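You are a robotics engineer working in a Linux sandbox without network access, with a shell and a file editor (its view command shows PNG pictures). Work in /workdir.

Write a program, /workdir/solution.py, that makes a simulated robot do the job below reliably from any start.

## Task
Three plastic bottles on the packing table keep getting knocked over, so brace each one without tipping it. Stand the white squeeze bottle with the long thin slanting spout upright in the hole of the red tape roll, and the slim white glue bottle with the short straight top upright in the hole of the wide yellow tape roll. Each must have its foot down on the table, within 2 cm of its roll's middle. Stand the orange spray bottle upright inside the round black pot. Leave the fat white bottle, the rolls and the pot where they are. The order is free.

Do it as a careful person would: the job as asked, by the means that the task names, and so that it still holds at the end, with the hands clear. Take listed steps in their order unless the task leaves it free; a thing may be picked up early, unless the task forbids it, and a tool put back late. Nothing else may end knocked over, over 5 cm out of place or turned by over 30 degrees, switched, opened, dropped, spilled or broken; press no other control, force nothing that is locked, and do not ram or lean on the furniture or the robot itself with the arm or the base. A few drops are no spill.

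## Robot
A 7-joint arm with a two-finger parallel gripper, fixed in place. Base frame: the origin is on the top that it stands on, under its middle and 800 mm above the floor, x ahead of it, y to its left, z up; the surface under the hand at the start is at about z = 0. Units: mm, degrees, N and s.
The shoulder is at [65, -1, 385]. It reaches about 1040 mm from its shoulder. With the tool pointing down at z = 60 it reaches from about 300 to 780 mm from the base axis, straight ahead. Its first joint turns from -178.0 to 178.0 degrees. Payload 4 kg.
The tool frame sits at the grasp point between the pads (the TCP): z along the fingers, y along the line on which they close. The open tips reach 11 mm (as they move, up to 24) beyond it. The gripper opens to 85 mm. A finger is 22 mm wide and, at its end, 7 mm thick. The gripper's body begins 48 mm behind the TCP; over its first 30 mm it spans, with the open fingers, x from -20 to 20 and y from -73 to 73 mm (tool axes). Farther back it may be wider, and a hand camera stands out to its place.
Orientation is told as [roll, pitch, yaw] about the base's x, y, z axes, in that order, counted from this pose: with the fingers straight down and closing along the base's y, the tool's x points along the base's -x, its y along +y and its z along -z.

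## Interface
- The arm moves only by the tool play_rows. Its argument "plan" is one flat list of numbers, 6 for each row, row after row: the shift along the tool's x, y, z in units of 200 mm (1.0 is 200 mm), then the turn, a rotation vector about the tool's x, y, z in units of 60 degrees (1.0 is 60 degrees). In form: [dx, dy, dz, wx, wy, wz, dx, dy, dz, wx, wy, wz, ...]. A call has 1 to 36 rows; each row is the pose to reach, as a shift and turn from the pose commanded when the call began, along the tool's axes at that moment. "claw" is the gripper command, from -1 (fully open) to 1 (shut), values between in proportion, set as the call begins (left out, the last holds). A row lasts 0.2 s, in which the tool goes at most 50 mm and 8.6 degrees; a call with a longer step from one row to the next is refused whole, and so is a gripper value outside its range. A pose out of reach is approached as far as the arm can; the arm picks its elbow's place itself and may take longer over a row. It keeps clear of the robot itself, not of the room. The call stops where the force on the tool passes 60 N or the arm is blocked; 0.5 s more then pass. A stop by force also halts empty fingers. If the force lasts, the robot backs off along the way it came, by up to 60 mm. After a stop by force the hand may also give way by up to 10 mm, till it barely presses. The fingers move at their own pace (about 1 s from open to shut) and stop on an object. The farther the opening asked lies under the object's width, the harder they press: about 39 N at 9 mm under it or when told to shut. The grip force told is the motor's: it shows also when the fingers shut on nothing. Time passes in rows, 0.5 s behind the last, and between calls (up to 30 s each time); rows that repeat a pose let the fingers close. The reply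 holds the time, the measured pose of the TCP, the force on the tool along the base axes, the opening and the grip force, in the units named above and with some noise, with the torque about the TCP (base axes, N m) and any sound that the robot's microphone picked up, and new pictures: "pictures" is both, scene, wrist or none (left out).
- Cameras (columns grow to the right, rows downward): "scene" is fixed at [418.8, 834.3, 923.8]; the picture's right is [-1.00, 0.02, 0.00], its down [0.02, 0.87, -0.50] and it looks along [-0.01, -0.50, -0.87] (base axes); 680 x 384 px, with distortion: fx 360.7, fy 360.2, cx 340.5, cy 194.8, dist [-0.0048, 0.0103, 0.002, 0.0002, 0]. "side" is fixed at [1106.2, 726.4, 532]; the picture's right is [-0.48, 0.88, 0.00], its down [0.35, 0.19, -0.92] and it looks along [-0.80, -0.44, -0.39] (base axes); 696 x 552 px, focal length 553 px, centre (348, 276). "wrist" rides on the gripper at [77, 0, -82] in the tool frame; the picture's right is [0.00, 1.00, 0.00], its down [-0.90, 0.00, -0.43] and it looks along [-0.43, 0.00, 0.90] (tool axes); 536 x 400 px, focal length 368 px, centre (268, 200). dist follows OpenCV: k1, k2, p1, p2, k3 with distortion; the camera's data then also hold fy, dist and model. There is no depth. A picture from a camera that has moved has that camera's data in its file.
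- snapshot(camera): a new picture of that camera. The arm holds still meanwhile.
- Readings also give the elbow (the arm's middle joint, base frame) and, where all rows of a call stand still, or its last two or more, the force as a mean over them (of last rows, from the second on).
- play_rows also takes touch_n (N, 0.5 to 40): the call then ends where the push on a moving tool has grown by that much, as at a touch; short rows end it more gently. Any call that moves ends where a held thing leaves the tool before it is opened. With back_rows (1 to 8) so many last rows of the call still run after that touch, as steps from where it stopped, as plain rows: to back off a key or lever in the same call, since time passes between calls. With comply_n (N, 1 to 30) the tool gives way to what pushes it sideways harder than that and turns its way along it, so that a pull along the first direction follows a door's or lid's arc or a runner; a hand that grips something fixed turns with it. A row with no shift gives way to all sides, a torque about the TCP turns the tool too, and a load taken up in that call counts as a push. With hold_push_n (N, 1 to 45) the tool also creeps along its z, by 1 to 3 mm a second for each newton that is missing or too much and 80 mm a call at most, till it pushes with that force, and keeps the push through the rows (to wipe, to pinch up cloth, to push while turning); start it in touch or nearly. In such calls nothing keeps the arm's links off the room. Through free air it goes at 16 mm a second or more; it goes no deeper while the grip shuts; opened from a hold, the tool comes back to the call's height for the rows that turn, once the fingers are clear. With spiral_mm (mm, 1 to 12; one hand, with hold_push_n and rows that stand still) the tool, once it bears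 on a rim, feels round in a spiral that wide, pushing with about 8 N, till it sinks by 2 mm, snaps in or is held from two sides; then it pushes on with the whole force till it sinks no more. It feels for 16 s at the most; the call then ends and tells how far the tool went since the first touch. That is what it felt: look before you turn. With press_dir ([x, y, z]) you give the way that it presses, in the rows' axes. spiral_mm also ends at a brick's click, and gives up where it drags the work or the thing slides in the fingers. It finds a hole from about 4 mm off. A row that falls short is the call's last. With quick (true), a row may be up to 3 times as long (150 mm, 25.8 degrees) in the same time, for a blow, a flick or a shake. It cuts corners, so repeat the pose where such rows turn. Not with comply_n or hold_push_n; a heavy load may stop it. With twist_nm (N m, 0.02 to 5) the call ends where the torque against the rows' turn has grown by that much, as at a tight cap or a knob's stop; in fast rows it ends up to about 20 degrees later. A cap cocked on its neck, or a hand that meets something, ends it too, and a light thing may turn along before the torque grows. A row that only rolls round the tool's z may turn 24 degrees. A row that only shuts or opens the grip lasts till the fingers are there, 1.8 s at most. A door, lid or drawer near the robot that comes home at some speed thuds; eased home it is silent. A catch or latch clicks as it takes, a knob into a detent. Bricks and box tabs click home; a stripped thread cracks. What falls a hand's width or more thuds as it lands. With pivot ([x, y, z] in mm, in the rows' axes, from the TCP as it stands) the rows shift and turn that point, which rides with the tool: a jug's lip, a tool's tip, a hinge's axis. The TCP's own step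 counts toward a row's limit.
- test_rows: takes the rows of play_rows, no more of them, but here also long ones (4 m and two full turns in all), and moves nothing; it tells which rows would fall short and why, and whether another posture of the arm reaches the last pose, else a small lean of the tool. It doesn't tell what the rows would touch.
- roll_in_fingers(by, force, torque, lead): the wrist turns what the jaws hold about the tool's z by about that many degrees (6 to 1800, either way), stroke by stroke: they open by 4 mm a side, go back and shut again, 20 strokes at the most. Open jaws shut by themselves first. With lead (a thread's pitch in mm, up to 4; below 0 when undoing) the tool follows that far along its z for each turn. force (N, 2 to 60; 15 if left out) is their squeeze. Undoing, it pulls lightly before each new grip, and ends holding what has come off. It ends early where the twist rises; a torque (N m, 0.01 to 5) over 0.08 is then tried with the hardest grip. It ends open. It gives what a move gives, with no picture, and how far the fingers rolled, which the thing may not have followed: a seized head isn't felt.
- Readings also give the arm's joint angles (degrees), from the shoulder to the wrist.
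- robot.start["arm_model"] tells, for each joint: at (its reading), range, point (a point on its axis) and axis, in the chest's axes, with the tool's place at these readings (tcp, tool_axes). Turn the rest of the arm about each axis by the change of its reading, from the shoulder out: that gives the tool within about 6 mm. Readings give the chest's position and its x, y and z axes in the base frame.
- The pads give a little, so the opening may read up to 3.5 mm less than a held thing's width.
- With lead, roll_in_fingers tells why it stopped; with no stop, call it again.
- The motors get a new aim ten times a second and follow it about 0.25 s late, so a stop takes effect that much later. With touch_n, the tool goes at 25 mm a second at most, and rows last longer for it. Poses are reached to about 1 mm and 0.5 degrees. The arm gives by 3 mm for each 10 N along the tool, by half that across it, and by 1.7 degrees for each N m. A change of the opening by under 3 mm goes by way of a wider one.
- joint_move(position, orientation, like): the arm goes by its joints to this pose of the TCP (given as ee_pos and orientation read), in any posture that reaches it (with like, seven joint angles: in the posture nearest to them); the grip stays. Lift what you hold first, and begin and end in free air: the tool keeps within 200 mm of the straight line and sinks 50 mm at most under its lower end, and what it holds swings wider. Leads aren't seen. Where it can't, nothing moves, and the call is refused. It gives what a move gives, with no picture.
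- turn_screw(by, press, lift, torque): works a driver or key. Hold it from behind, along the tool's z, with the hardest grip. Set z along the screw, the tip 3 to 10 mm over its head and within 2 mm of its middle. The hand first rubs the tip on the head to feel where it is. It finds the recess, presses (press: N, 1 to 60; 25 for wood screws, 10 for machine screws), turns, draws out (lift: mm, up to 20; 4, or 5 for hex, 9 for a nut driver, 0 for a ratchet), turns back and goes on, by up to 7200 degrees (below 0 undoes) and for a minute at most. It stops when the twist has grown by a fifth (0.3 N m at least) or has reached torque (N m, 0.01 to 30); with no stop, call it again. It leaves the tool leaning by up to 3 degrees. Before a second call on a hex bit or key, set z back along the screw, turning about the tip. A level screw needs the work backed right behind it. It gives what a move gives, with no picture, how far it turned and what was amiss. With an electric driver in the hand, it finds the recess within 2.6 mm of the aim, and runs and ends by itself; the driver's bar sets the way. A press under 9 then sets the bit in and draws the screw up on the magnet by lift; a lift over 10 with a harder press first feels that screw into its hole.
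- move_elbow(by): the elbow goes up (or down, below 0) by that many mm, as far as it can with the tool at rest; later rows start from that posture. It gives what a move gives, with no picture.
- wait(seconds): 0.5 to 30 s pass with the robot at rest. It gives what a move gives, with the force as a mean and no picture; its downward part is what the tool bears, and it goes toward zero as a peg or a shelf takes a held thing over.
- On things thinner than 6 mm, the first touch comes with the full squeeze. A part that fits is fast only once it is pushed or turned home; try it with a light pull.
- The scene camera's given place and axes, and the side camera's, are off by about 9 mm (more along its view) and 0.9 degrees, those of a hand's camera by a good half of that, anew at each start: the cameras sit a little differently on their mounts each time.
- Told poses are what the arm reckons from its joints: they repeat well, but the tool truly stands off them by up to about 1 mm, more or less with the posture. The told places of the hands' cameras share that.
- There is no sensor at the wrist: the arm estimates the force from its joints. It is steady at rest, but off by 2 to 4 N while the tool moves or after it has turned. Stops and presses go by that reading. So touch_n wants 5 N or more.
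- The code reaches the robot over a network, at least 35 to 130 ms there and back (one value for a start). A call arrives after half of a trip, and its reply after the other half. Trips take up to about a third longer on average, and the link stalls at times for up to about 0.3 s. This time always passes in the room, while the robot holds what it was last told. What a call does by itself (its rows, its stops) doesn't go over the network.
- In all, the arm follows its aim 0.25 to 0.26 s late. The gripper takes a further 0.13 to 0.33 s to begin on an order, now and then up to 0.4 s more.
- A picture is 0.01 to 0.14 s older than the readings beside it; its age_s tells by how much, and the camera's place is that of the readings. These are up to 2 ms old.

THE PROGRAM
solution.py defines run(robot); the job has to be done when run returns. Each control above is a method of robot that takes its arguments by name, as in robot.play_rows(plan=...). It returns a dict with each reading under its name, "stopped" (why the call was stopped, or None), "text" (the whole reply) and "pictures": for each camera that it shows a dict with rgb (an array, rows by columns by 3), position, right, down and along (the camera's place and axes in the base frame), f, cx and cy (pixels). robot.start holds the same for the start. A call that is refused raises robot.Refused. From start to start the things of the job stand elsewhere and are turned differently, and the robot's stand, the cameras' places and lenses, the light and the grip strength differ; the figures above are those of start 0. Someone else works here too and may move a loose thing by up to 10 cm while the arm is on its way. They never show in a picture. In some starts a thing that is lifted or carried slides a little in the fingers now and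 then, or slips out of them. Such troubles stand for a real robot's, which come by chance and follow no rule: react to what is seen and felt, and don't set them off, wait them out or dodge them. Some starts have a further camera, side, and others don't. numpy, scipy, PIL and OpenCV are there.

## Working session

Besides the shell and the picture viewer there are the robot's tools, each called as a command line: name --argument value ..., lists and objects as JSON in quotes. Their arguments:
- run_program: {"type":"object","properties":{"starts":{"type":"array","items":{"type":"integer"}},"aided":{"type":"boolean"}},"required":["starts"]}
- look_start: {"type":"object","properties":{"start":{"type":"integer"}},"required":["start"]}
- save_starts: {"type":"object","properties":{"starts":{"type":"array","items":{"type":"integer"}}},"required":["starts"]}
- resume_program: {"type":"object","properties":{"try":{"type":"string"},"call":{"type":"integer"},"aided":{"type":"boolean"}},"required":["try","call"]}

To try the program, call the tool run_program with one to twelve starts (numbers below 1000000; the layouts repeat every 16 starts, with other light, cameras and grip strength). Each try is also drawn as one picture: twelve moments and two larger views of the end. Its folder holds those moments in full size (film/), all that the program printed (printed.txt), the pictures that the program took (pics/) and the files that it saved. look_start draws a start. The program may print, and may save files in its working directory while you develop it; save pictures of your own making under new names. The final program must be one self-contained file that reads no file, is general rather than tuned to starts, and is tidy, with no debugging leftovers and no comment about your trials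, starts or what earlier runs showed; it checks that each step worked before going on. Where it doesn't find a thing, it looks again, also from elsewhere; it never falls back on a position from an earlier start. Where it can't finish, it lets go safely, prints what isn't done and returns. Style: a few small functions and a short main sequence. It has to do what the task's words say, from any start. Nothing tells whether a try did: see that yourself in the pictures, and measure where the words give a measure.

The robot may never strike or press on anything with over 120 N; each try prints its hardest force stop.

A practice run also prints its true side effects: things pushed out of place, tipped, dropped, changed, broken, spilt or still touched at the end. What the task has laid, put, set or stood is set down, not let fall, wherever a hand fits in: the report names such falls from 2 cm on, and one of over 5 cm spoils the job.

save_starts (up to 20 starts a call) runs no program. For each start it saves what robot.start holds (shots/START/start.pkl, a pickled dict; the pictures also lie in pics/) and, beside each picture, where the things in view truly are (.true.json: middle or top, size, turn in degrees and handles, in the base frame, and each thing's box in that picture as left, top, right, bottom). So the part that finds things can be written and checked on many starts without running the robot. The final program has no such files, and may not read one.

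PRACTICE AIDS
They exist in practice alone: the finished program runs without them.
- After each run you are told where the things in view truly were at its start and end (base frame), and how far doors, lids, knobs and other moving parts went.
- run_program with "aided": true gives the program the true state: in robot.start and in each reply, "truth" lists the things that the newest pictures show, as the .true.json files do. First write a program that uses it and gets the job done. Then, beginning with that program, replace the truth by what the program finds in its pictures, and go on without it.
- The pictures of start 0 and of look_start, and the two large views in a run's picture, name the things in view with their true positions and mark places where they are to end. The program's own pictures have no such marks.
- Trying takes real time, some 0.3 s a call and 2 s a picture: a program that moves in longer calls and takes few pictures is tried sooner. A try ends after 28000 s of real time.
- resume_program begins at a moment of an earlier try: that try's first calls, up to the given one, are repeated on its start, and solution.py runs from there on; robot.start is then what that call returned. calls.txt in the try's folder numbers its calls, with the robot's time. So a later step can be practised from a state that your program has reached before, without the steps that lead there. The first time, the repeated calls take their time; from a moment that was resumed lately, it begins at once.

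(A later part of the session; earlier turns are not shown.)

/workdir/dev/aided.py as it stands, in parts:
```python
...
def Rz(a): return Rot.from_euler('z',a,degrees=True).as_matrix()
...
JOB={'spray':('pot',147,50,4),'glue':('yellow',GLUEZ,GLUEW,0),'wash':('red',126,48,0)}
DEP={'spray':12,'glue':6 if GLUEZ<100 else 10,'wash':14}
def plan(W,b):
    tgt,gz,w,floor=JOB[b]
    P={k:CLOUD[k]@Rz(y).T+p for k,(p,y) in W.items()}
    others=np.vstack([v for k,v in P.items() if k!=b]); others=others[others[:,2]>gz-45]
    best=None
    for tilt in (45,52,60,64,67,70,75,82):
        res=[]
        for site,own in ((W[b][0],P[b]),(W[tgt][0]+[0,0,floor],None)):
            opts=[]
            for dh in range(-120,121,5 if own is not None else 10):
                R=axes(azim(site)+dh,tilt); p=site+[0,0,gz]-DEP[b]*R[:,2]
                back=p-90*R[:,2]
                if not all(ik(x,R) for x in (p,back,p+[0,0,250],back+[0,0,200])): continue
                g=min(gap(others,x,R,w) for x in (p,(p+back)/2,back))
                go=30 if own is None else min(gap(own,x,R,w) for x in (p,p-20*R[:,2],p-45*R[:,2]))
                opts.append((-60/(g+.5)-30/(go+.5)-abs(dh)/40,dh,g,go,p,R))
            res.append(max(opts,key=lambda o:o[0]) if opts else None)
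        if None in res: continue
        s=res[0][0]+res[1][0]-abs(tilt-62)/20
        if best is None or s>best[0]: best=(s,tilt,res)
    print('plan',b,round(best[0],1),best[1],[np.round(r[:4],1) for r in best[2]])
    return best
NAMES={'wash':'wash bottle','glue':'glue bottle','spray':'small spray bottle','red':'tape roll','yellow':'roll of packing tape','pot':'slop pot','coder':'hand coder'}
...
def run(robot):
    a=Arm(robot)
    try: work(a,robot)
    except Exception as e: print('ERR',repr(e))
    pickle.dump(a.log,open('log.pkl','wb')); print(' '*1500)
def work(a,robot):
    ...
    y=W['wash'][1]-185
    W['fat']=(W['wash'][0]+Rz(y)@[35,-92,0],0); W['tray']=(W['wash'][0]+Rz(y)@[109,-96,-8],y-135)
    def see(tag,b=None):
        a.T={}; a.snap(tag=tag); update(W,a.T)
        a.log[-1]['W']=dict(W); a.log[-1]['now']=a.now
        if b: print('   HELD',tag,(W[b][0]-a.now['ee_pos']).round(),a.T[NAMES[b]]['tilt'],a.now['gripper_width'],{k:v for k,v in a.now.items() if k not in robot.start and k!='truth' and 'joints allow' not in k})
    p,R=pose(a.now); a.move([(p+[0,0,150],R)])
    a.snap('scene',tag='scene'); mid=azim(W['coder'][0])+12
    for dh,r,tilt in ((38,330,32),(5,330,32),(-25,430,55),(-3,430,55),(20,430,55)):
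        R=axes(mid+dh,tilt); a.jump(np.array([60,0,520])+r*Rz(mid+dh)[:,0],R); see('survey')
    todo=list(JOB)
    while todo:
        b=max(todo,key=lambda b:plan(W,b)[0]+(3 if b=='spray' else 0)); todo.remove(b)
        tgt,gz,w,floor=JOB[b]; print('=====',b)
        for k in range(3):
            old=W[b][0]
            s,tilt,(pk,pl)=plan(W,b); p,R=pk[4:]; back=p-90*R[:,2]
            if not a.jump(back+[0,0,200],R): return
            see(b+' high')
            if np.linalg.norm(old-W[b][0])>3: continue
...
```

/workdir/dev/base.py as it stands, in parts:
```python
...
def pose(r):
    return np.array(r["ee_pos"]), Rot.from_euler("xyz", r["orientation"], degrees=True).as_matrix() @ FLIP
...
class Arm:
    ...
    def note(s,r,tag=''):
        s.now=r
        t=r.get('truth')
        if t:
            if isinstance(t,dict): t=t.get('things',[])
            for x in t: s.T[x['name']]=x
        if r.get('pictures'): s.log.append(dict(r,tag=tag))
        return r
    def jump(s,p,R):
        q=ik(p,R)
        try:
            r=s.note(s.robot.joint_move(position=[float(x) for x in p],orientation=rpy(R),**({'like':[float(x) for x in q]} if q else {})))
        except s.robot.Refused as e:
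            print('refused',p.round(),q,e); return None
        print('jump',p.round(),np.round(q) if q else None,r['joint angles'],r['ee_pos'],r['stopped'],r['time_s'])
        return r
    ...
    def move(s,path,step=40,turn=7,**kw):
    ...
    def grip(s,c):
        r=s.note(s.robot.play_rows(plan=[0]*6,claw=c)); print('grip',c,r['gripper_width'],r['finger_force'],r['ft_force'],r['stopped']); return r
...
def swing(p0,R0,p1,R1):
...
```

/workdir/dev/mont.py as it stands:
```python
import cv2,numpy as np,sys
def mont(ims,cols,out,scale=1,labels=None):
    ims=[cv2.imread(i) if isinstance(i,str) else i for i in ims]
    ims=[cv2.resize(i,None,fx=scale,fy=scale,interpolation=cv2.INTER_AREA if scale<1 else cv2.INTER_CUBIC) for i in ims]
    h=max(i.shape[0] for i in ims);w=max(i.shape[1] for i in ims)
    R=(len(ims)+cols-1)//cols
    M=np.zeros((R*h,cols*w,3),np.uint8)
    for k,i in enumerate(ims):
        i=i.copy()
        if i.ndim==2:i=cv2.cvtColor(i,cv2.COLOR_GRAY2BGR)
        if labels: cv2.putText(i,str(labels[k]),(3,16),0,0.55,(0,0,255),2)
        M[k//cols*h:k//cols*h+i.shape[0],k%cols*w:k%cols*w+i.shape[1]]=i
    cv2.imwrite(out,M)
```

run_program --starts '[0,1,2,3,4,5]' --aided true

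```text
start 0: the program ran to its end; ended at 122 s after 67 calls; force stops 0; side effects: spray bottle tipped; wash bottle is still touched; picture: runs/007_start0/film.png
truly, at the start (base frame, mm): wash bottle middle [454.0, 670.0, 102.0], turned 5.0 degrees; packing table middle [1053.0, 545.0, -400.0], turned -135.0 degrees; glue bottle middle [767.0, 197.0, 68.0], turned 61.0 degrees; small spray bottle middle [612.0, 169.0, 112.0], turned 133.0 degrees; tape roll middle [231.0, 405.0, 24.0], turned -135.0 degrees; slop pot middle [198.0, 247.0, 50.0], turned -120.0 degrees
truly, at the end (base frame, mm): wash bottle middle [286.0, 383.0, 307.0], turned 158.0 degrees; packing table middle [1053.0, 545.0, -400.0], turned -135.0 degrees; glue bottle middle [730.0, 395.0, 68.0], turned 32.0 degrees; small spray bottle middle [711.0, 63.0, 42.0], turned -178.0 degrees; tape roll middle [230.0, 406.0, 24.0], turned -135.0 degrees; hand coder middle [404.0, 148.0, 103.0], turned -135.0 degrees; slop pot middle [198.0, 247.0, 50.0], turned -120.0 degrees; roll of packing tape middle [441.0, 407.0, 25.0], turned -135.0 degrees; alcohol bottle middle [509.0, 580.0, 103.0], turned -135.0 degrees
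truly, parts that move: small spray bottle trigger turns from 0 (shut) to 20 (open) degrees: -0 at the start, -0 to -0 on the way, -0 at the end
 6.9 {}
move [461. 672. 384.] [460.8, 672.2, 383.6] [81.6, 65.6, 3.4, 36.7, 68.4, 77.8, -98.8] F [-2.4, 0.6, 0.7] w 5.6 37.9 None 106.1
   moved wash [456. 663.  26.] [454. 672. 213.] tilt 15 yaw 180.0
   HELD wash top [  -7.   -0. -171.] 15 5.6 {}
move [243. 400. 376.] [243.3, 399.6, 376.9] [4.2, 57.3, -54.9, 84.7, 157.5, -79.7, -66.5] F [0.8, 1.6, -2.0] w 5.3 37.1 None 114.5
elbow [25.2, 45.1, -12.4, 85.5, 133.3, -95.5, -44.8] 116.8 None
   moved wash [454. 672. 213.] [267. 390. 204.] tilt 27 yaw 338.0
   HELD wash over [  25.  -10. -173.] 27 5.3 {'out of reach, approached as far as the arm can': 'row 1'}
move [243. 400. 201.] [243.9, 400.2, 200.5] [26.4, 63.7, -10.2, 85.9, 135.7, -83.7, -29.5] F [-1.2, 2.3, -1.8] w 5.3 36.8 None 119.1
   moved wash [267. 390. 204.] [268. 390.  27.] tilt 27 yaw 338.0
   HELD wash low [  25.  -10. -174.] 27 5.3 {}
LOST
move [242. 401. 376.] [242.7, 400.5, 374.9] [25.7, 45.3, -11.5, 85.5, 132.9, -95.8, -43.8] F [-0.6, 0.6, -1.9] w 5.3 37.2 None 121.6

start 1: the program ran to its end; ended at 130 s after 82 calls; force stops 0; side effects: none; picture: runs/007_start1/film.png
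truly, at the start (base frame, mm): wash bottle middle [454.0, 812.0, 102.0], turned 5.0 degrees; packing table middle [1053.0, 686.0, -400.0], turned -135.0 degrees; glue bottle middle [774.0, 79.0, 68.0], turned 125.0 degrees; small spray bottle middle [747.0, 372.0, 112.0], turned 159.0 degrees; slop pot middle [199.0, 286.0, 50.0], turned -98.0 degrees; hand coder middle [404.0, 289.0, 103.0], turned -135.0 degrees; tape roll middle [279.0, 646.0, 24.0], turned -135.0 degrees
truly, at the end (base frame, mm): wash bottle middle [261.0, 637.0, 94.0], turned 26.0 degrees; packing table middle [1053.0, 686.0, -400.0], turned -135.0 degrees; glue bottle middle [802.0, 81.0, 68.0], turned 134.0 degrees; small spray bottle middle [200.0, 288.0, 116.0], turned -55.0 degrees; small spray bottle trigger middle [182.0, 313.0, 184.0], turned to -0.0 degrees (shut 0.0, open 20.0); tape roll middle [279.0, 646.0, 24.0], turned -135.0 degrees; hand coder middle [404.0, 289.0, 103.0], turned -135.0 degrees; alcohol bottle middle [509.0, 721.0, 103.0], turned -135.0 degrees; slop pot middle [199.0, 286.0, 50.0], turned -98.0 degrees
truly, parts that move: small spray bottle trigger turns from 0 (shut) to 20 (open) degrees: -0 at the start, -0 to -0 on the way, -0 at the end
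55.7, -13.5, 111.7, 140.6, 62.5, -161.7] F [1.3, 0.2, -1.8] w 30.0 36.7 None 120.2
move [271. 636. 125.] [271.7, 636.3, 142.7] [73.6, 65.2, -16.7, 109.0, 144.7, 69.7, -162.3] F [-1.0, 0.2, 1.1] w 30.0 37.4 stopped in row 8: the force on the tool changed by as much as was asked; the commanded pose now lies on the row's line, as far along as the tool got 123.7
   moved wash [280. 646.  59.] [279. 646.   0.] tilt 0 yaw 206.0
   HELD wash down [   7.    9. -143.] 0 30.0 {'stopped in row 8': "the force on the tool changed by as much as was asked; the commanded pose now lies on the row's line, as far along as the tool got"}
grip -0.12941176470588234 48.4 0.1 [-0.6, 0.4, 0.9] None
move [220. 572. 178.] [219.7, 571.2, 177.3] [74.9, 61.4, -24.4, 122.9, 139.4, 81.9, -164.0] F [1.7, -0.8, -0.4] w 48.4 0.1 None 127.8
   HELD wash back [  59.   75. -177.] 0 48.4 {}
move [220. 572. 378.] [220.7, 571.6, 377.9] [69.5, 29.6, -31.4, 121.2, 119.7, 58.7, -140.7] F [-0.3, 0.4, -1.4] w 48.4 0.0 None 129.6

start 2: the program ran to its end; ended at 153 s after 88 calls; force stops 0; side effects: none; picture: runs/007_start2/film.png
truly, at the start (base frame, mm): wash bottle middle [524.0, 670.0, 102.0], turned 5.0 degrees; packing table middle [1124.0, 545.0, -400.0], turned -135.0 degrees; glue bottle middle [630.0, 55.0, 68.0], turned 156.0 degrees; small spray bottle middle [920.0, 243.0, 112.0], turned 101.0 degrees; hand coder middle [474.0, 148.0, 103.0], turned -135.0 degrees; coiled green belt middle [665.0, -269.0, 10.0], turned -135.0 degrees; tape roll middle [556.0, 254.0, 24.0], turned -135.0 degrees
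truly, at the end (base frame, mm): wash bottle middle [543.0, 270.0, 94.0], turned -47.0 degrees; packing table middle [1124.0, 545.0, -400.0], turned -135.0 degrees; glue bottle middle [750.0, 265.0, 68.0], turned 131.0 degrees; small spray bottle middle [253.0, 453.0, 116.0], turned -105.0 degrees; hand coder middle [474.0, 148.0, 103.0], turned -135.0 degrees; small spray bottle trigger middle [261.0, 482.0, 184.0], turned to -0.0 degrees (shut 0.0, open 20.0); tape roll middle [556.0, 254.0, 24.0], turned -135.0 degrees; alcohol bottle middle [580.0, 580.0, 103.0], turned -135.0 degrees; slop pot middle [252.0, 444.0, 50.0], turned -79.0 degrees; roll of packing tape middle [749.0, 265.0, 25.0], turned -135.0 degrees; sorting tray middle [654.0, 576.0, 58.0], turned -135.0 degrees
truly, parts that move: small spray bottle trigger turns from 0 (shut) to 20 (open) degrees: -0 at the start, -0 to -0 on the way, -0 at the end
0.2] [61.5, 67.1, 7.4, 73.7, 56.6, 83.0, -141.0] F [-2.8, 0.2, -1.9] w 30.4 30.6 None 144.0
move [548. 264. 125.] [548.6, 265.4, 131.3] [61.0, 74.8, 6.8, 70.0, 56.4, 81.0, -144.8] F [2.3, -3.0, -1.2] w 30.4 31.3 stopped in row 8: the force on the tool changed by as much as was asked; the commanded pose now lies on the row's line, as far along as the tool got 147.8
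   moved wash [557. 252.  70.] [557. 254.   0.] tilt 0 yaw 133.0
   HELD wash down [   8.  -11. -131.] 0 30.4 {'stopped in row 8': "the force on the tool changed by as much as was asked; the commanded pose now lies on the row's line, as far along as the tool got"}
grip -0.12941176470588234 48.4 0.0 [2.9, -3.2, -0.8] None
move [497. 333. 162.] [497.3, 332.4, 162.3] [67.3, 74.5, 5.3, 62.0, 52.0, 90.5, -140.7] F [0.6, -3.0, 0.1] w 48.4 0.0 None 151.5
   HELD wash back [  59.  -77. -162.] 0 48.4 {}
move [497. 333. 362.] [497.6, 332.8, 362.7] [67.6, 55.5, 5.6, 63.7, 54.9, 100.0, -126.0] F [-1.0, -4.3, -1.8] w 48.4 0.0 None 153.1

start 3: the program ran to its end; ended at 137 s after 90 calls; force stops 0; side effects: none; picture: runs/007_start3/film.png
truly, at the start (base frame, mm): wash bottle middle [489.0, 705.0, 102.0], turned 5.0 degrees; packing table middle [1089.0, 580.0, -400.0], turned -135.0 degrees; glue bottle middle [958.0, 80.0, 68.0], turned -149.0 degrees; small spray bottle middle [891.0, 454.0, 112.0], turned 143.0 degrees; slop pot top [242.0, 211.0, 4.0], turned -116.0 degrees; hand coder middle [439.0, 183.0, 103.0], turned -135.0 degrees; roll of packing tape middle [445.0, 318.0, 25.0], turned -135.0 degrees; slop pot middle [242.0, 211.0, 50.0], turned -116.0 degrees; tape roll middle [285.0, 540.0, 24.0], turned -135.0 degrees; alcohol bottle middle [544.0, 615.0, 103.0], turned -135.0 degrees
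truly, at the end (base frame, mm): wash bottle middle [297.0, 524.0, 94.0], turned 130.0 degrees; packing table middle [1089.0, 580.0, -400.0], turned -135.0 degrees; glue bottle middle [444.0, 320.0, 68.0], turned 160.0 degrees; small spray bottle middle [249.0, 213.0, 116.0], turned -142.0 degrees; small spray bottle trigger middle [273.0, 232.0, 184.0], turned to -0.0 degrees (shut 0.0, open 20.0); tape roll middle [285.0, 540.0, 24.0], turned -135.0 degrees; hand coder middle [439.0, 183.0, 103.0], turned -135.0 degrees; alcohol bottle middle [544.0, 615.0, 103.0], turned -135.0 degrees; roll of packing tape middle [445.0, 318.0, 25.0], turned -135.0 degrees; slop pot middle [242.0, 211.0, 50.0], turned -116.0 degrees
truly, parts that move: small spray bottle trigger turns from 0 (shut) to 20 (open) degrees: -0 at the start, -0 to -0 on the way, -0 at the end
4, 60.5, -15.3, 92.5, 111.6, -59.5, -33.8] F [-3.4, -0.8, -1.8] w 30.0 24.4 None 128.3
move [293. 530. 125.] [292.8, 530.4, 132.5] [27.3, 69.4, -15.4, 89.9, 109.8, -57.6, -26.9] F [-0.5, 0.6, -0.2] w 30.0 23.6 stopped in row 8: the force on the tool changed by as much as was asked; the commanded pose now lies on the row's line, as far along as the tool got 132.1
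   moved wash [285. 539.  69.] [284. 540.   0.] tilt 0 yaw 310.0
   HELD wash down [  -9.   10. -132.] 0 30.0 {'stopped in row 8': "the force on the tool changed by as much as was asked; the commanded pose now lies on the row's line, as far along as the tool got"}
grip -0.12941176470588234 48.8 0.1 [0.0, 0.8, 0.3] None
move [343. 463. 168.] [342.6, 463.5, 167.4] [20.4, 64.6, -11.6, 90.4, 116.5, -65.5, -29.4] F [-0.2, 0.9, -0.1] w 48.5 0.1 None 135.5
   HELD wash back [ -58.   76. -167.] 0 48.5 {}
move [343. 463. 368.] [343.3, 463.8, 368.2] [20.6, 42.4, -11.4, 89.6, 119.2, -76.1, -51.1] F [0.2, 0.3, -0.8] w 48.5 0.0 None 137.3

start 4: the program ran to its end; ended at 169 s after 89 calls; force stops 0; side effects: none; picture: runs/007_start4/film.png
truly, at the start (base frame, mm): wash bottle middle [454.0, 670.0, 102.0], turned 5.0 degrees; packing table middle [1053.0, 545.0, -400.0], turned -135.0 degrees; glue bottle middle [692.0, 316.0, 68.0], turned -173.0 degrees; small spray bottle middle [651.0, 156.0, 112.0], turned -131.0 degrees; small spray bottle trigger middle [671.0, 179.0, 180.0], turned to -0.0 degrees (shut 0.0, open 20.0); roll of packing tape middle [553.0, 290.0, 25.0], turned -135.0 degrees; hand coder middle [404.0, 148.0, 103.0], turned -135.0 degrees; tape roll middle [399.0, 393.0, 24.0], turned -135.0 degrees; alcohol bottle middle [509.0, 580.0, 103.0], turned -135.0 degrees; sorting tray middle [583.0, 576.0, 58.0], turned -135.0 degrees
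truly, at the end (base frame, mm): wash bottle middle [379.0, 391.0, 94.0], turned 6.0 degrees; packing table middle [1053.0, 545.0, -400.0], turned -135.0 degrees; glue bottle middle [554.0, 291.0, 68.0], turned 76.0 degrees; small spray bottle middle [-3.0, 299.0, 116.0], turned -4.0 degrees; hand coder middle [404.0, 148.0, 103.0], turned -135.0 degrees; tape roll middle [399.0, 393.0, 24.0], turned -135.0 degrees; small spray bottle trigger middle [-34.0, 301.0, 184.0], turned to -0.0 degrees (shut 0.0, open 20.0); alcohol bottle middle [509.0, 580.0, 103.0], turned -135.0 degrees; roll of packing tape middle [553.0, 290.0, 25.0], turned -135.0 degrees; slop pot middle [5.0, 297.0, 50.0], turned -143.0 degrees
truly, parts that move: small spray bottle trigger turns from 0 (shut) to 20 (open) degrees: -0 at the start, -0 to -0 on the way, -0 at the end
2, 56.7, 4.7, 115.1, 90.2, 66.1, -171.5] F [-0.3, -1.6, -0.9] w 30.4 26.9 None 158.6
move [386. 393. 125.] [385.7, 393.6, 130.6] [71.0, 69.6, -19.2, 110.3, 100.6, 87.5, -175.2] F [-0.3, 0.9, -0.3] w 30.4 26.4 stopped in row 8: the force on the tool changed by as much as was asked; the commanded pose now lies on the row's line, as far along as the tool got 162.5
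   moved wash [399. 392.  70.] [399. 393.   0.] tilt 0 yaw 186.0
   HELD wash down [  13.   -1. -131.] 0 30.4 {'stopped in row 8': "the force on the tool changed by as much as was asked; the commanded pose now lies on the row's line, as far along as the tool got"}
grip -0.12941176470588234 48.4 0.0 [0.0, 1.2, -0.3] None
move [301. 395. 161.] [301.1, 394.1, 162.5] [68.0, 73.9, -42.4, 111.5, 97.0, 109.8, -175.2] F [1.0, 1.3, -0.6] w 48.4 0.1 None 166.1
   HELD wash back [  98.   -1. -162.] 0 48.4 {}
move [301. 395. 361.] [300.4, 394.6, 361.4] [71.6, 40.2, -37.2, 113.0, 81.4, 98.2, -152.0] F [1.6, -1.4, 0.5] w 48.4 0.0 None 168.3

start 5: the program ran to its end; ended at 135 s after 81 calls; force stops 0; side effects: slop pot was pushed out of place; spray bottle is still touched; picture: runs/007_start5/film.png
truly, at the start (base frame, mm): wash bottle middle [418.0, 705.0, 102.0], turned 5.0 degrees; packing table middle [1018.0, 580.0, -400.0], turned -135.0 degrees; glue bottle middle [793.0, 81.0, 68.0], turned -171.0 degrees; small spray bottle middle [654.0, 295.0, 112.0], turned 28.0 degrees; slop pot top [149.0, 312.0, 4.0], turned -67.0 degrees; small spray bottle trigger middle [627.0, 280.0, 180.0], turned to -0.0 degrees (shut 0.0, open 20.0); hand coder middle [368.0, 183.0, 103.0], turned -135.0 degrees; roll of packing tape middle [532.0, 228.0, 25.0], turned -135.0 degrees
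truly, at the end (base frame, mm): wash bottle middle [346.0, 466.0, 94.0], turned 28.0 degrees; packing table middle [1018.0, 580.0, -400.0], turned -135.0 degrees; glue bottle middle [788.0, 80.0, 68.0], turned -179.0 degrees; small spray bottle middle [236.0, 217.0, 340.0], turned 131.0 degrees; slop pot top [223.0, 211.0, 4.0], turned -44.0 degrees; small spray bottle trigger middle [231.0, 221.0, 415.0], turned to -0.0 degrees (shut 0.0, open 20.0); hand coder middle [369.0, 183.0, 103.0], turned -135.0 degrees; slop pot middle [223.0, 211.0, 50.0], turned -44.0 degrees
truly, parts that move: small spray bottle trigger turns from 0 (shut) to 20 (open) degrees: -0 at the start, -0 to -0 on the way, -0 at the end
s asked; the commanded pose now lies on the row's line, as far along as the tool got 129.2
   moved spray [148. 310. 116.] [149. 310.   2.] tilt 10 yaw 315.0
   moved pot [149. 312.   0.] [153. 307.   0.] tilt 0 yaw -67.0
   HELD spray down [  -7.    5. -161.] 10 28.4 {'stopped in row 13': "the force on the tool changed by as much as was asked; the commanded pose now lies on the row's line, as far along as the tool got"}
grip -0.17647058823529416 50.0 0.0 [-0.1, -0.2, 1.8] None
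move [210. 248. 209.] [209.8, 248.1, 206.9] [-17.1, 55.0, -36.9, 125.9, -30.4, 44.4, 147.7] F [-2.5, 1.1, -4.2] w 50.0 0.0 None 132.6
   moved spray [149. 310.   2.] [218. 234.  16.] tilt 19 yaw 311.0
   moved pot [153. 307.   0.] [223. 211.   0.] tilt 0 yaw -44.0
   HELD spray back [   9.  -14. -191.] 19 50.0 {}
move [210. 248. 409.] [209.0, 250.3, 409.8] [-27.0, 23.6, -47.9, 117.8, -37.7, 76.8, 130.8] F [-0.4, 0.6, -6.0] w 50.0 0.0 None 134.4
   moved spray [218. 234.  16.] [230. 223. 218.] tilt 29 yaw 311.0
```

```bash
cd /workdir; cat > dev/held.sh <<'E'
for d in "$@"; do echo; echo "## $d"; python - $d <<'P'
import re,sys
for l in open(sys.argv[1]+'/printed.txt'):
    m=re.match(r'\s+HELD (\w+) (\w+) \[(.*?)\] (\d+) ([\d.]+) (.*)',l)
    if l.startswith('====='): print('\n'+l.split()[1],end=': ')
    elif m: print(m[2],m[3].split()[-1],'t'+m[4],'w'+m[5],m[6][:90] if 'force on the tool changed' not in m[6] and m[6]!='{}' and 'out of reach' not in m[6] else '',end='| ')
    elif 'stopped' in l and 'force on the tool changed' not in l: print('<<',re.sub(r'\[[^\]]*\] F.*?\]','',l.strip())[:230],'>>',end=' ')
    elif 'ERR' in l or 'refused' in l: print(l[:100])
P
done
E
bash dev/held.sh runs/007_start*; grep -A22 "===== spray" runs/007_start0/printed.txt | grep -v HELD | cut -c1-200 | sed -n 6,16p; grep -A22 "===== glue" runs/007_start[015]/printed.txt | grep moved | cut -c1-200
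```

```text
## runs/007_start0

glue: shut -85. t0 w59.1 {'mean force': [-2.98, 1.19, 2.46]}| up -86. t0 w59.1 | top -85. t0 w59.1 | << move [436. 405. 330.] [656.5, 453.3, 327.8]  w 0.0 22.5 stopped in row 13: the held thing left the tool; the commanded pose is now the measured one 43.9 >> over -328. t0 w0.0 | low -155. t0 w0.0 | 
spray: shut -153. t0 w29.7 {'mean force': [-1.92, 1.88, 2.65]}| << move [599. 183. 213.] [599.5, 182.6, 213.4]  w 0.0 27.4 stopped in row 7: the held thing left the tool; the commanded pose is now the measured one 68.1 >> up -233. t85 w0.0 {'stopped in row 7': 'the held thing left the tool; the commanded pose is now the measured| top -418. t85 w0.0 | over -421. t85 w0.0 | low -296. t85 w0.0 | 
wash: shut -130. t0 w30.4 {'mean force': [-1.64, 0.25, 2.63]}| up -172. t16 w6.9 | top -171. t15 w5.6 | over -173. t27 w5.3 | low -174. t27 w5.3 | 
## runs/007_start1
refused [ 60. 330. 520.] [np.float64(90.03416518091038), np.float64(-20.648481570310505), 0, np.floa

spray: shut -152. t0 w28.4 {'mean force': [2.99, 0.93, 0.99]}| up -152. t1 w28.4 | top -152. t1 w28.4 | over -152. t1 w28.4 | low -156. t3 w28.4 | down -157. t3 w28.4 | back -186. t0 w50.4 | 
glue: shut -85. t0 w59.2 {'mean force': [0.53, -0.14, -0.03]}| << move [769.  78. 146.] [770.4, 77.6, 151.6]  w 0.0 12.6 stopped in row 8: the held thing left the tool; the commanded pose is now the measured one 82.0 >> up -152. t0 w0.0 {'stopped in row 8': 'the held thing left the tool; the commanded pose is now the measured| top -326. t0 w0.0 | over -332. t0 w0.0 | low -154. t0 w0.0 | 
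wash: shut -131. t0 w30.0 {'mean force': [3.04, -0.42, -1.24]}| up -132. t0 w30.0 | top -135. t0 w30.0 | over -136. t1 w30.0 | low -142. t1 w30.0 | down -143. t0 w30.0 | back -177. t0 w48.4 | 
## runs/007_start2

spray: shut -147. t0 w31.7 {'mean force': [-0.91, -0.81, -2.42]}| up -153. t3 w28.4 | top -153. t3 w28.4 | over -152. t2 w28.4 | low -152. t2 w28.4 | down -151. t1 w28.4 | back -175. t0 w50.0 | 
glue: shut -84. t0 w58.9 {'mean force': [-1.61, -0.69, -0.2]}| up -84. t0 w58.9 | top -84. t1 w58.9 | over -84. t0 w58.9 | low -85. t0 w58.9 | down -84. t0 w58.9 | back -124. t0 w85.1 | 
wash: shut -131. t0 w30.4 {'mean force': [-1.77, -1.4, 0.63]}| up -132. t0 w30.4 | top -131. t0 w30.4 | over -131. t0 w30.4 | low -131. t0 w30.4 | down -131. t0 w30.4 | back -162. t0 w48.4 | 
## runs/007_start3

spray: shut -150. t0 w28.4 {'mean force': [5.94, 4.41, -2.85]}| up -151. t0 w28.4 | top -151. t0 w28.4 | over -154. t2 w28.4 | low -155. t2 w28.4 | down -154. t2 w28.4 | back -177. t0 w49.5 | 
glue: shut -84. t0 w59.1 {'mean force': [2.71, 0.42, 0.03]}| up -84. t0 w59.1 | top -88. t1 w58.7 | over -91. t0 w58.7 | low -90. t1 w58.7 | down -91. t0 w58.7 | back -131. t0 w85.1 | 
wash: shut -132. t0 w30.0 {'mean force': [0.05, 0.05, 0.11]}| up -132. t0 w30.0 | top -132. t0 w30.0 | over -132. t0 w30.0 | low -132. t0 w30.0 | down -132. t0 w30.0 | back -167. t0 w48.5 | 
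## runs/007_start4

spray: shut -148. t0 w28.8 {'mean force': [-1.44, -1.24, 0.82]}| up -148. t1 w28.8 | top -148. t1 w28.8 | over -149. t1 w28.8 | low -148. t1 w28.8 | down -148. t1 w28.8 | back -161. t0 w50.4 | 
glue: shut -83. t0 w59.6 {'mean force': [1.05, -2.13, -1.0]}| up -83. t0 w59.6 | top -82. t0 w59.6 | over -83. t0 w59.6 | low -83. t0 w59.6 | down -83. t0 w59.6 | back -123. t0 w84.8 | 
wash: shut -131. t0 w30.4 {'mean force': [1.87, 0.59, 0.07]}| up -131. t0 w30.4 | top -131. t0 w30.4 | over -131. t0 w30.4 | low -131. t0 w30.4 | down -131. t0 w30.4 | back -162. t0 w48.4 | 
## runs/007_start5

glue: shut -85. t0 w59.9 {'mean force': [-2.11, -1.03, 2.16]}| up -150. t0 w25.6 | << move [788.  80. 330.] [787.7, 80.5, 163.5]  w 0.0 12.5 stopped in row 3: the held thing left the tool; the commanded pose is now the measured one 37.2 >> top -164. t0 w0.0 {'stopped in row 3': 'the held thing left the tool; the commanded pose is now the measured| over -330. t0 w0.0 | low -155. t0 w0.0 | 
wash: shut -131. t0 w30.1 {'mean force': [-2.07, -1.05, 1.73]}| up -131. t0 w30.1 | top -136. t0 w30.1 | over -142. t0 w30.1 | low -142. t0 w30.1 | down -141. t0 w30.1 | back -172. t0 w48.4 | 
spray: shut -152. t0 w30.1 {'mean force': [0.47, -1.17, -1.22]}| up -153. t1 w30.1 | top -154. t1 w30.1 | over -161. t7 w28.4 | low -160. t7 w28.4 | down -161. t10 w28.4 | back -191. t19 w50.0 | grip 1 29.7 38.7 [-2.1, 1.5, 2.9] None
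move [599. 183. 213.] [599.5, 182.6, 213.4] [48.1, 54.8, 2.5, 90.8, -112.4, -66.3, 38.1] F [-2.0, 0.9, 4.1] w 0.0 27.4 stopped in row 7: the held thing left the tool; the commanded pose is now the mea
   moved spray [606. 175.   0.] [703.  63. -20.] tilt 85 yaw 2.0
move [599. 183. 398.] [598.5, 182.5, 397.5] [46.2, 37.3, -0.7, 84.8, -117.6, -77.9, 59.7] F [-0.7, 0.5, 4.2] w 0.0 27.2 None 70.4
move [191. 255. 402.] [190.3, 252.8, 401.2] [87.7, 30.7, -12.1, 97.9, -146.6, -107.3, 23.1] F [-1.4, 0.2, 3.5] w 0.0 27.9 None 74.4
elbow [87.5, 30.8, -12.0, 97.8, -146.6, -107.4, 23.2] 75.3 None
move [191. 255. 277.] [191.2, 254.7, 276.4] [87.7, 43.7, -11.8, 103.4, -146.0, -92.2, 12.6] F [-1.3, 1.0, 3.2] w 0.0 28.2 None 77.0
LOST
move [191. 255. 402.] [191.5, 255.3, 402.8] [87.0, 30.7, -12.3, 97.1, -146.6, -107.6, 23.4] F [-1.4, 0.8, 2.7] w 0.0 28.0 None 78.5
plan wash -15.6 70 [array([-10. , -60. ,  11.6,   8.1]), array([-5.2, 90. , 30. , 30. ])]
===== wash
runs/007_start0/printed.txt-   moved glue [767. 198.   0.] [767. 198.  59.] tilt 0 yaw 61.0
runs/007_start0/printed.txt-   moved glue [767. 198.  59.] [767. 198. 244.] tilt 0 yaw 61.0
runs/007_start0/printed.txt-   moved glue [767. 198. 244.] [730. 395.   0.] tilt 0 yaw 32.0
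runs/007_start1/printed.txt-   moved glue [774.  79.   0.] [801.  81.   0.] tilt 0 yaw 134.0
runs/007_start5/printed.txt-   moved glue [794.  80.   0.] [788.  80.   0.] tilt 0 yaw -179.0
```

```bash
cd /workdir/dev; python -c "
from util import *
ims=[];lab=[]
for s,tags in ((0,['spray pre','spray at','spray shut','spray up','wash pre','wash at','wash up','glue pre','glue at','glue top']),(5,['spray at','spray over','spray down','spray back','wash over','wash low']),(3,['glue over','glue low','glue back','spray low'])):
    L=pickle.load(open(f'../runs/007_start{s}/log.pkl','rb'))
    for t in tags:
        l=[l for l in L if l['tag']==t][0];ims.append(l['pictures']['wrist']['rgb'][...,::-1]);lab.append(f'{s} {t}')
mont(ims,5,'../v/a.png',0.7,lab)
"
```

```text
(no output)
```

View /workdir/v/a.png

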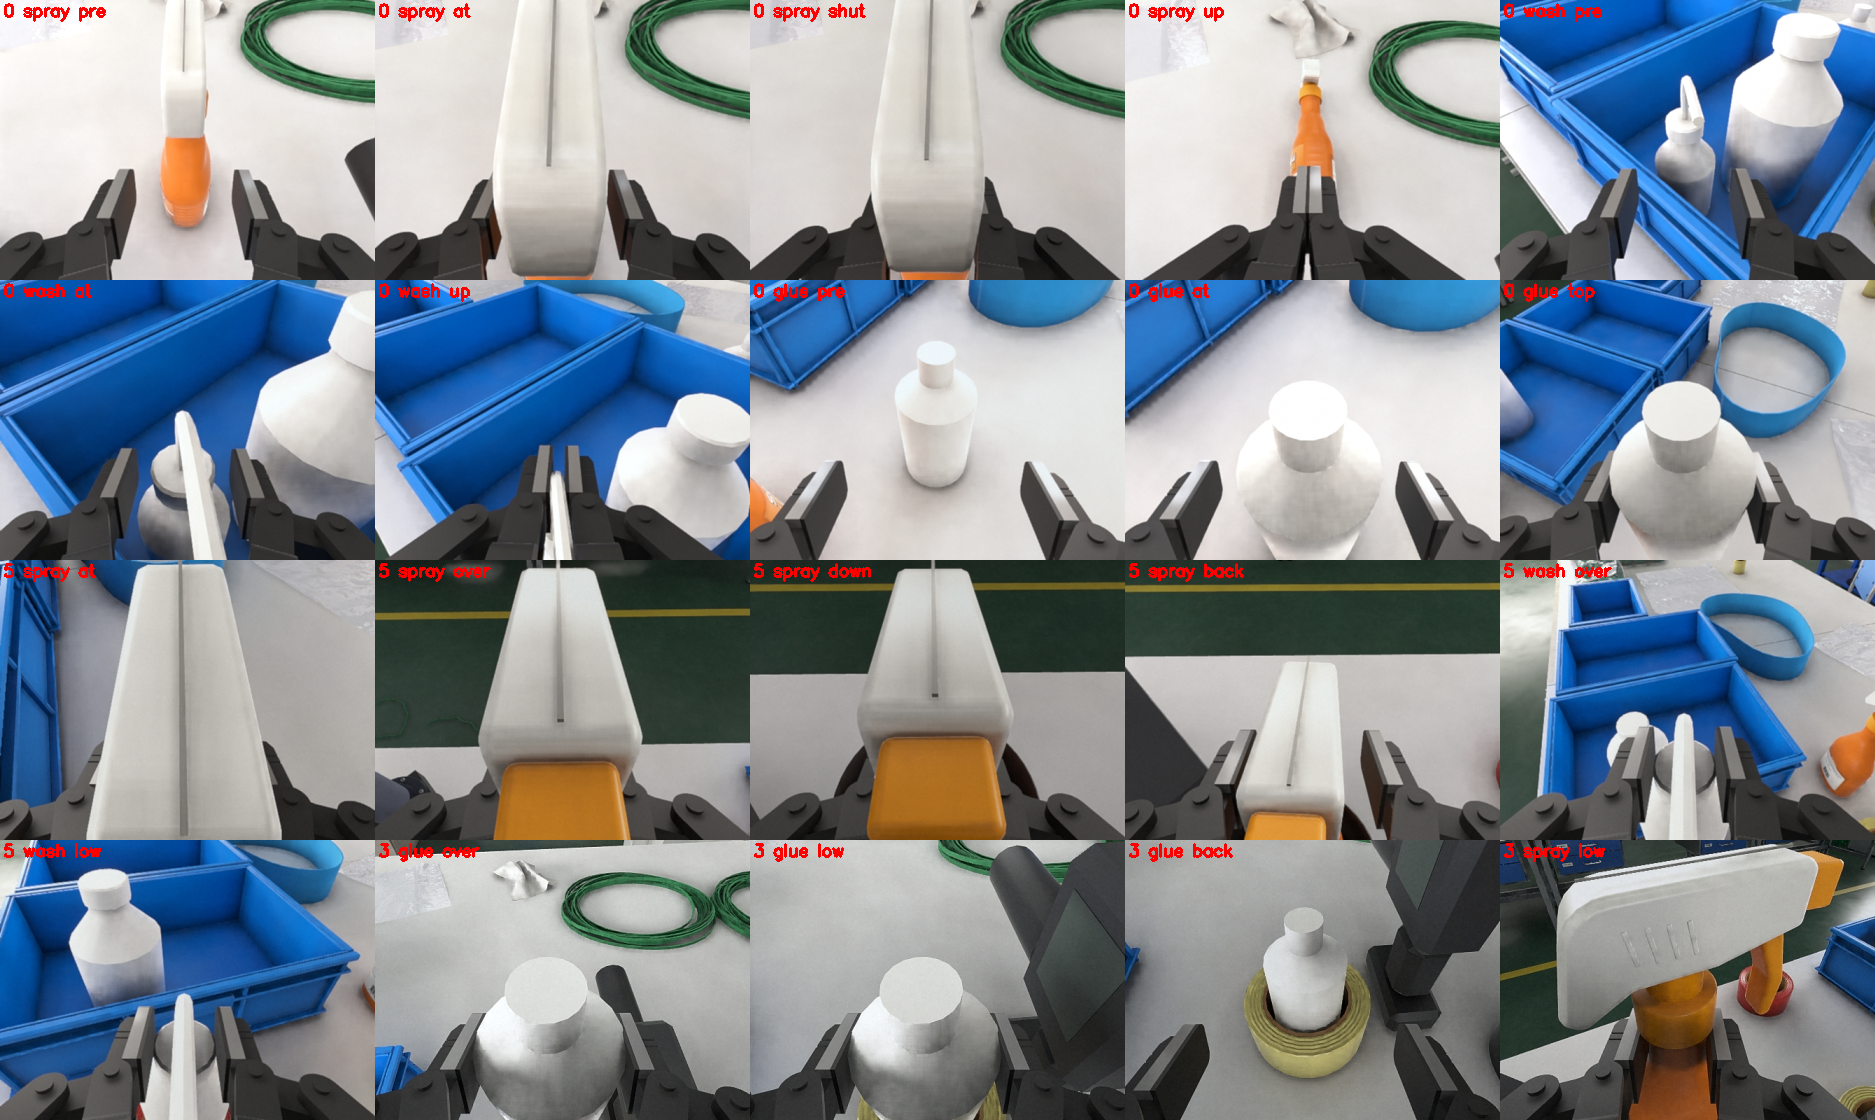

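```bash
cd /workdir; ls runs/007_start5/film; grep -A30 "===== spray" runs/007_start5/printed.txt | grep -v HELD | cut -c1-170|head -12; python -c "
import cv2
i=cv2.imread('runs/007_start5/film.png');cv2.imwrite('v/a.png',cv2.resize(i[590:],None,fx=1.3,fy=1.3))"
```

```text
00_0s.png
01_1s.png
02_14s.png
03_28s.png
04_42s.png
05_62s.png
06_75s.png
07_83s.png
08_107s.png
09_115s.png
10_129s.png
11_135s.png
===== spray
plan spray -50.0 60 [array([-10.9,   0. ,  30. ,   2.9]), array([-39. ,  60. ,   1.1,  30. ])]
jump [582. 260. 398.] [ 26.  15.   0. 124.  -0. -19.  -0.] [25.8, 15.1, -0.4, 124.0, 0.8, -19.0, -0.6] [582.1, 259.6, 398.0] None 100.1
move [582. 260. 198.] [583.2, 259.9, 198.2] [25.9, 48.1, -0.2, 131.5, 0.4, -59.9, 0.0] F [1.3, -1.0, -1.5] w 50.0 0.1 None 101.9
move [652. 294. 153.] [652.5, 293.6, 152.3] [26.0, 56.1, -0.1, 115.7, 0.5, -51.4, -0.1] F [0.0, -1.6, -1.6] w 50.0 0.1 None 103.8
grip 1 30.1 22.8 [0.3, -1.0, -1.2] None
move [652. 294. 213.] [651.9, 294.4, 213.2] [26.3, 47.2, -0.1, 117.3, -0.2, -44.6, 0.5] F [1.5, -1.5, -6.5] w 30.1 23.0 None 107.5
   moved spray [662. 299.   0.] [662. 299.  60.] tilt 1 yaw 208.0
move [652. 294. 398.] [652.5, 294.4, 397.1] [25.0, 23.6, -1.4, 110.7, -0.1, -14.5, 0.4] F [-0.5, -0.6, -6.2] w 30.1 22.7 None 109.9
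   moved spray [662. 299.  60.] [663. 300. 243.] tilt 1 yaw 208.0
move [156. 305. 402.] [156.2, 304.3, 402.7] [-23.0, 79.5, -117.2, 124.1, 35.6, 52.7, 33.1] F [2.1, 0.1, -6.9] w 28.4 22.7 None 116.2
elbow [-17.7, 20.6, -49.2, 124.2, -46.9, 67.9, 130.9] 120.8 None
```

View /workdir/v/a.png

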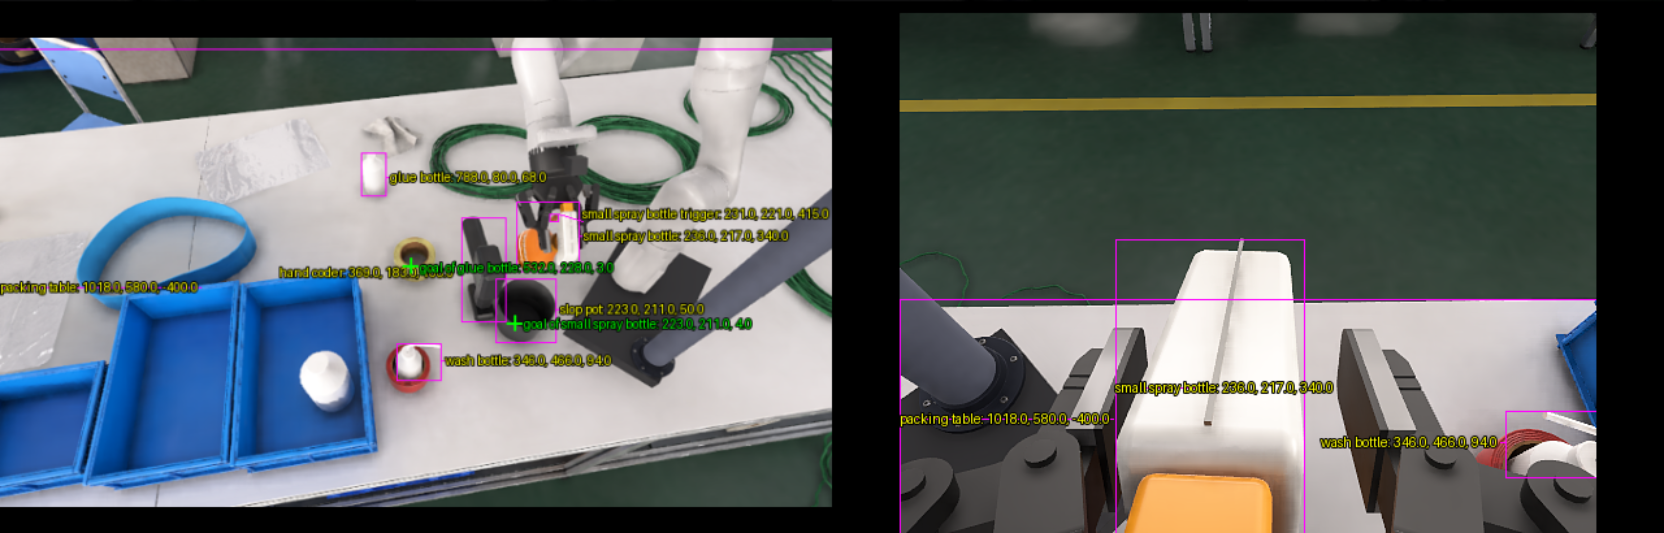

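```bash
cd /workdir; python - <<'E'
s=open('dev/aided.py').read()
s=s.replace("                opts.append((-60/(g+.5)","                if b=='spray' and own is not None and Rz(W[b][1])[:2,0]@R[:2,2]<-.6*np.sin(np.radians(tilt)): go=min(go,.7)\n                opts.append((-60/(g+.5)")
s=s.replace("DEP={'spray':12,","DEP={'spray':8,")
i=s.index("    while todo:")
s=s[:i]+'''    tries=0
    while todo and tries<8:
        tries+=1
        plans={b:plan(W,b) for b in todo}
        b=max(todo,key=lambda b:plans[b][0]+(5 if b=='spray' else 0))
        tgt,gz,w,floor=JOB[b]; print('=====',b)
        for k in range(3):
            old=W[b][0]
            s,tilt,(pk,pl)=plan(W,b) if k else plans[b]; p,R=pk[4:]; back=p-90*R[:,2]
            if not a.jump(back+[0,0,200],R): return
            see(b+' high')
            if np.linalg.norm(old-W[b][0])>3: print('PERSON high');continue
            a.move([(back,R)],claw=1-2*w/85); see(b+' pre')
            if np.linalg.norm(old-W[b][0])<3:
                a.move([(p,R)],step=15); see(b+' at')
                if np.linalg.norm(old-W[b][0])<3: break
            print('PERSON low')
            a.move([(back,R),(back+[0,0,200],R)])
        r0=a.grip(1-2*({'glue':60,'wash':32,'spray':29}[b]-12)/85)
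        def check(tag):
            r=a.now; print('TR',tag,int(r['ee_pos'][2]-r0['ee_pos'][2]),r['gripper_width'],int(r['finger_force']),'%.0f'%(r['ft_force'][2]-r0['ft_force'][2]),'left' if 'left the' in (r['stopped'] or '') else '')
            return abs(r['gripper_width']-r0['gripper_width'])<5 and r['finger_force']>.6*r0['finger_force']
        if b=='spray':
            d=p-[60,0,p[2]]; r=np.linalg.norm(d); p=p-d/r*max(0,r-860)
        ok=True
        for z in (8,16,24,32,42,54,70,90,120,160,200,245):
            a.move([(p+[0,0,z],R)],step=10)
            if not check('up'): ok=False; break
        q,Q=pl[4:]; t0=W[tgt][0]
        if ok:
            see(b+' top',b)
            for x in swing(*pose(a.now),q+[0,0,245],Q):
                a.move([x],step=30,turn=6)
                if not check('sw'): ok=False; break
        if ok:
            a.note(robot.move_elbow(by=400)); see(b+' over',b)
            q=q+W[tgt][0]-t0; t0=W[tgt][0]
            a.move([(q+[0,0,120 if b=='spray' else 70],Q)],step=25); ok=check('low')
        if not ok:
            see(b+' slip',b)
            for k in range(4): a.note(robot.wait(seconds=.5)); check('wait')
            see(b+' slip2',b)
            a.grip(1-2*w/85); q,Q=pose(a.now)
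        else:
            a.move([(q-[0,0,6],Q)],step=10,touch_n=7); see(b+' down',b)
            a.grip(1-2*w/85); q=pose(a.now)[0]; todo.remove(b)
        a.move([(q-90*Q[:,2],Q)],step=15); see(b+' back',b)
        if a.T[NAMES[b]]['tilt']>20 and b in todo: todo.remove(b)
        a.move([(q-90*Q[:,2]+[0,0,200 if q[2]<250 else 0],Q)])
'''
open('dev/aided.py','w').write(s)
s=open('dev/held.sh').read()
s=s.replace("    elif 'ERR'","    elif l.startswith('TR') and (' wait' in l or 'left' in l or int(l.split()[4])<18): print('('+' '.join(l.split()[1:])+')',end=' ')\n    elif 'PERSON' in l or 'ERR'").replace("and m[6]!='{}'","and m[6]!='{}' and 'mean' not in m[6] and 'left the' not in m[6]").replace("and 'force on the tool changed' not in l:","and 'force on the tool changed' not in l and 'left the' not in l:")
open('dev/held.sh','w').write(s)
E
sed -i "s/print(' '\*1500)/print('-'*1500)/; s/((38,330,32),(5,330,32)/((30,350,32),(0,350,32)/" dev/aided.py
(cat dev/base.py dev/lay.py; echo "GLUEZ,GLUEW=76,85"; cat dev/aided.py) > solution.py
```

```text
(no output)
```

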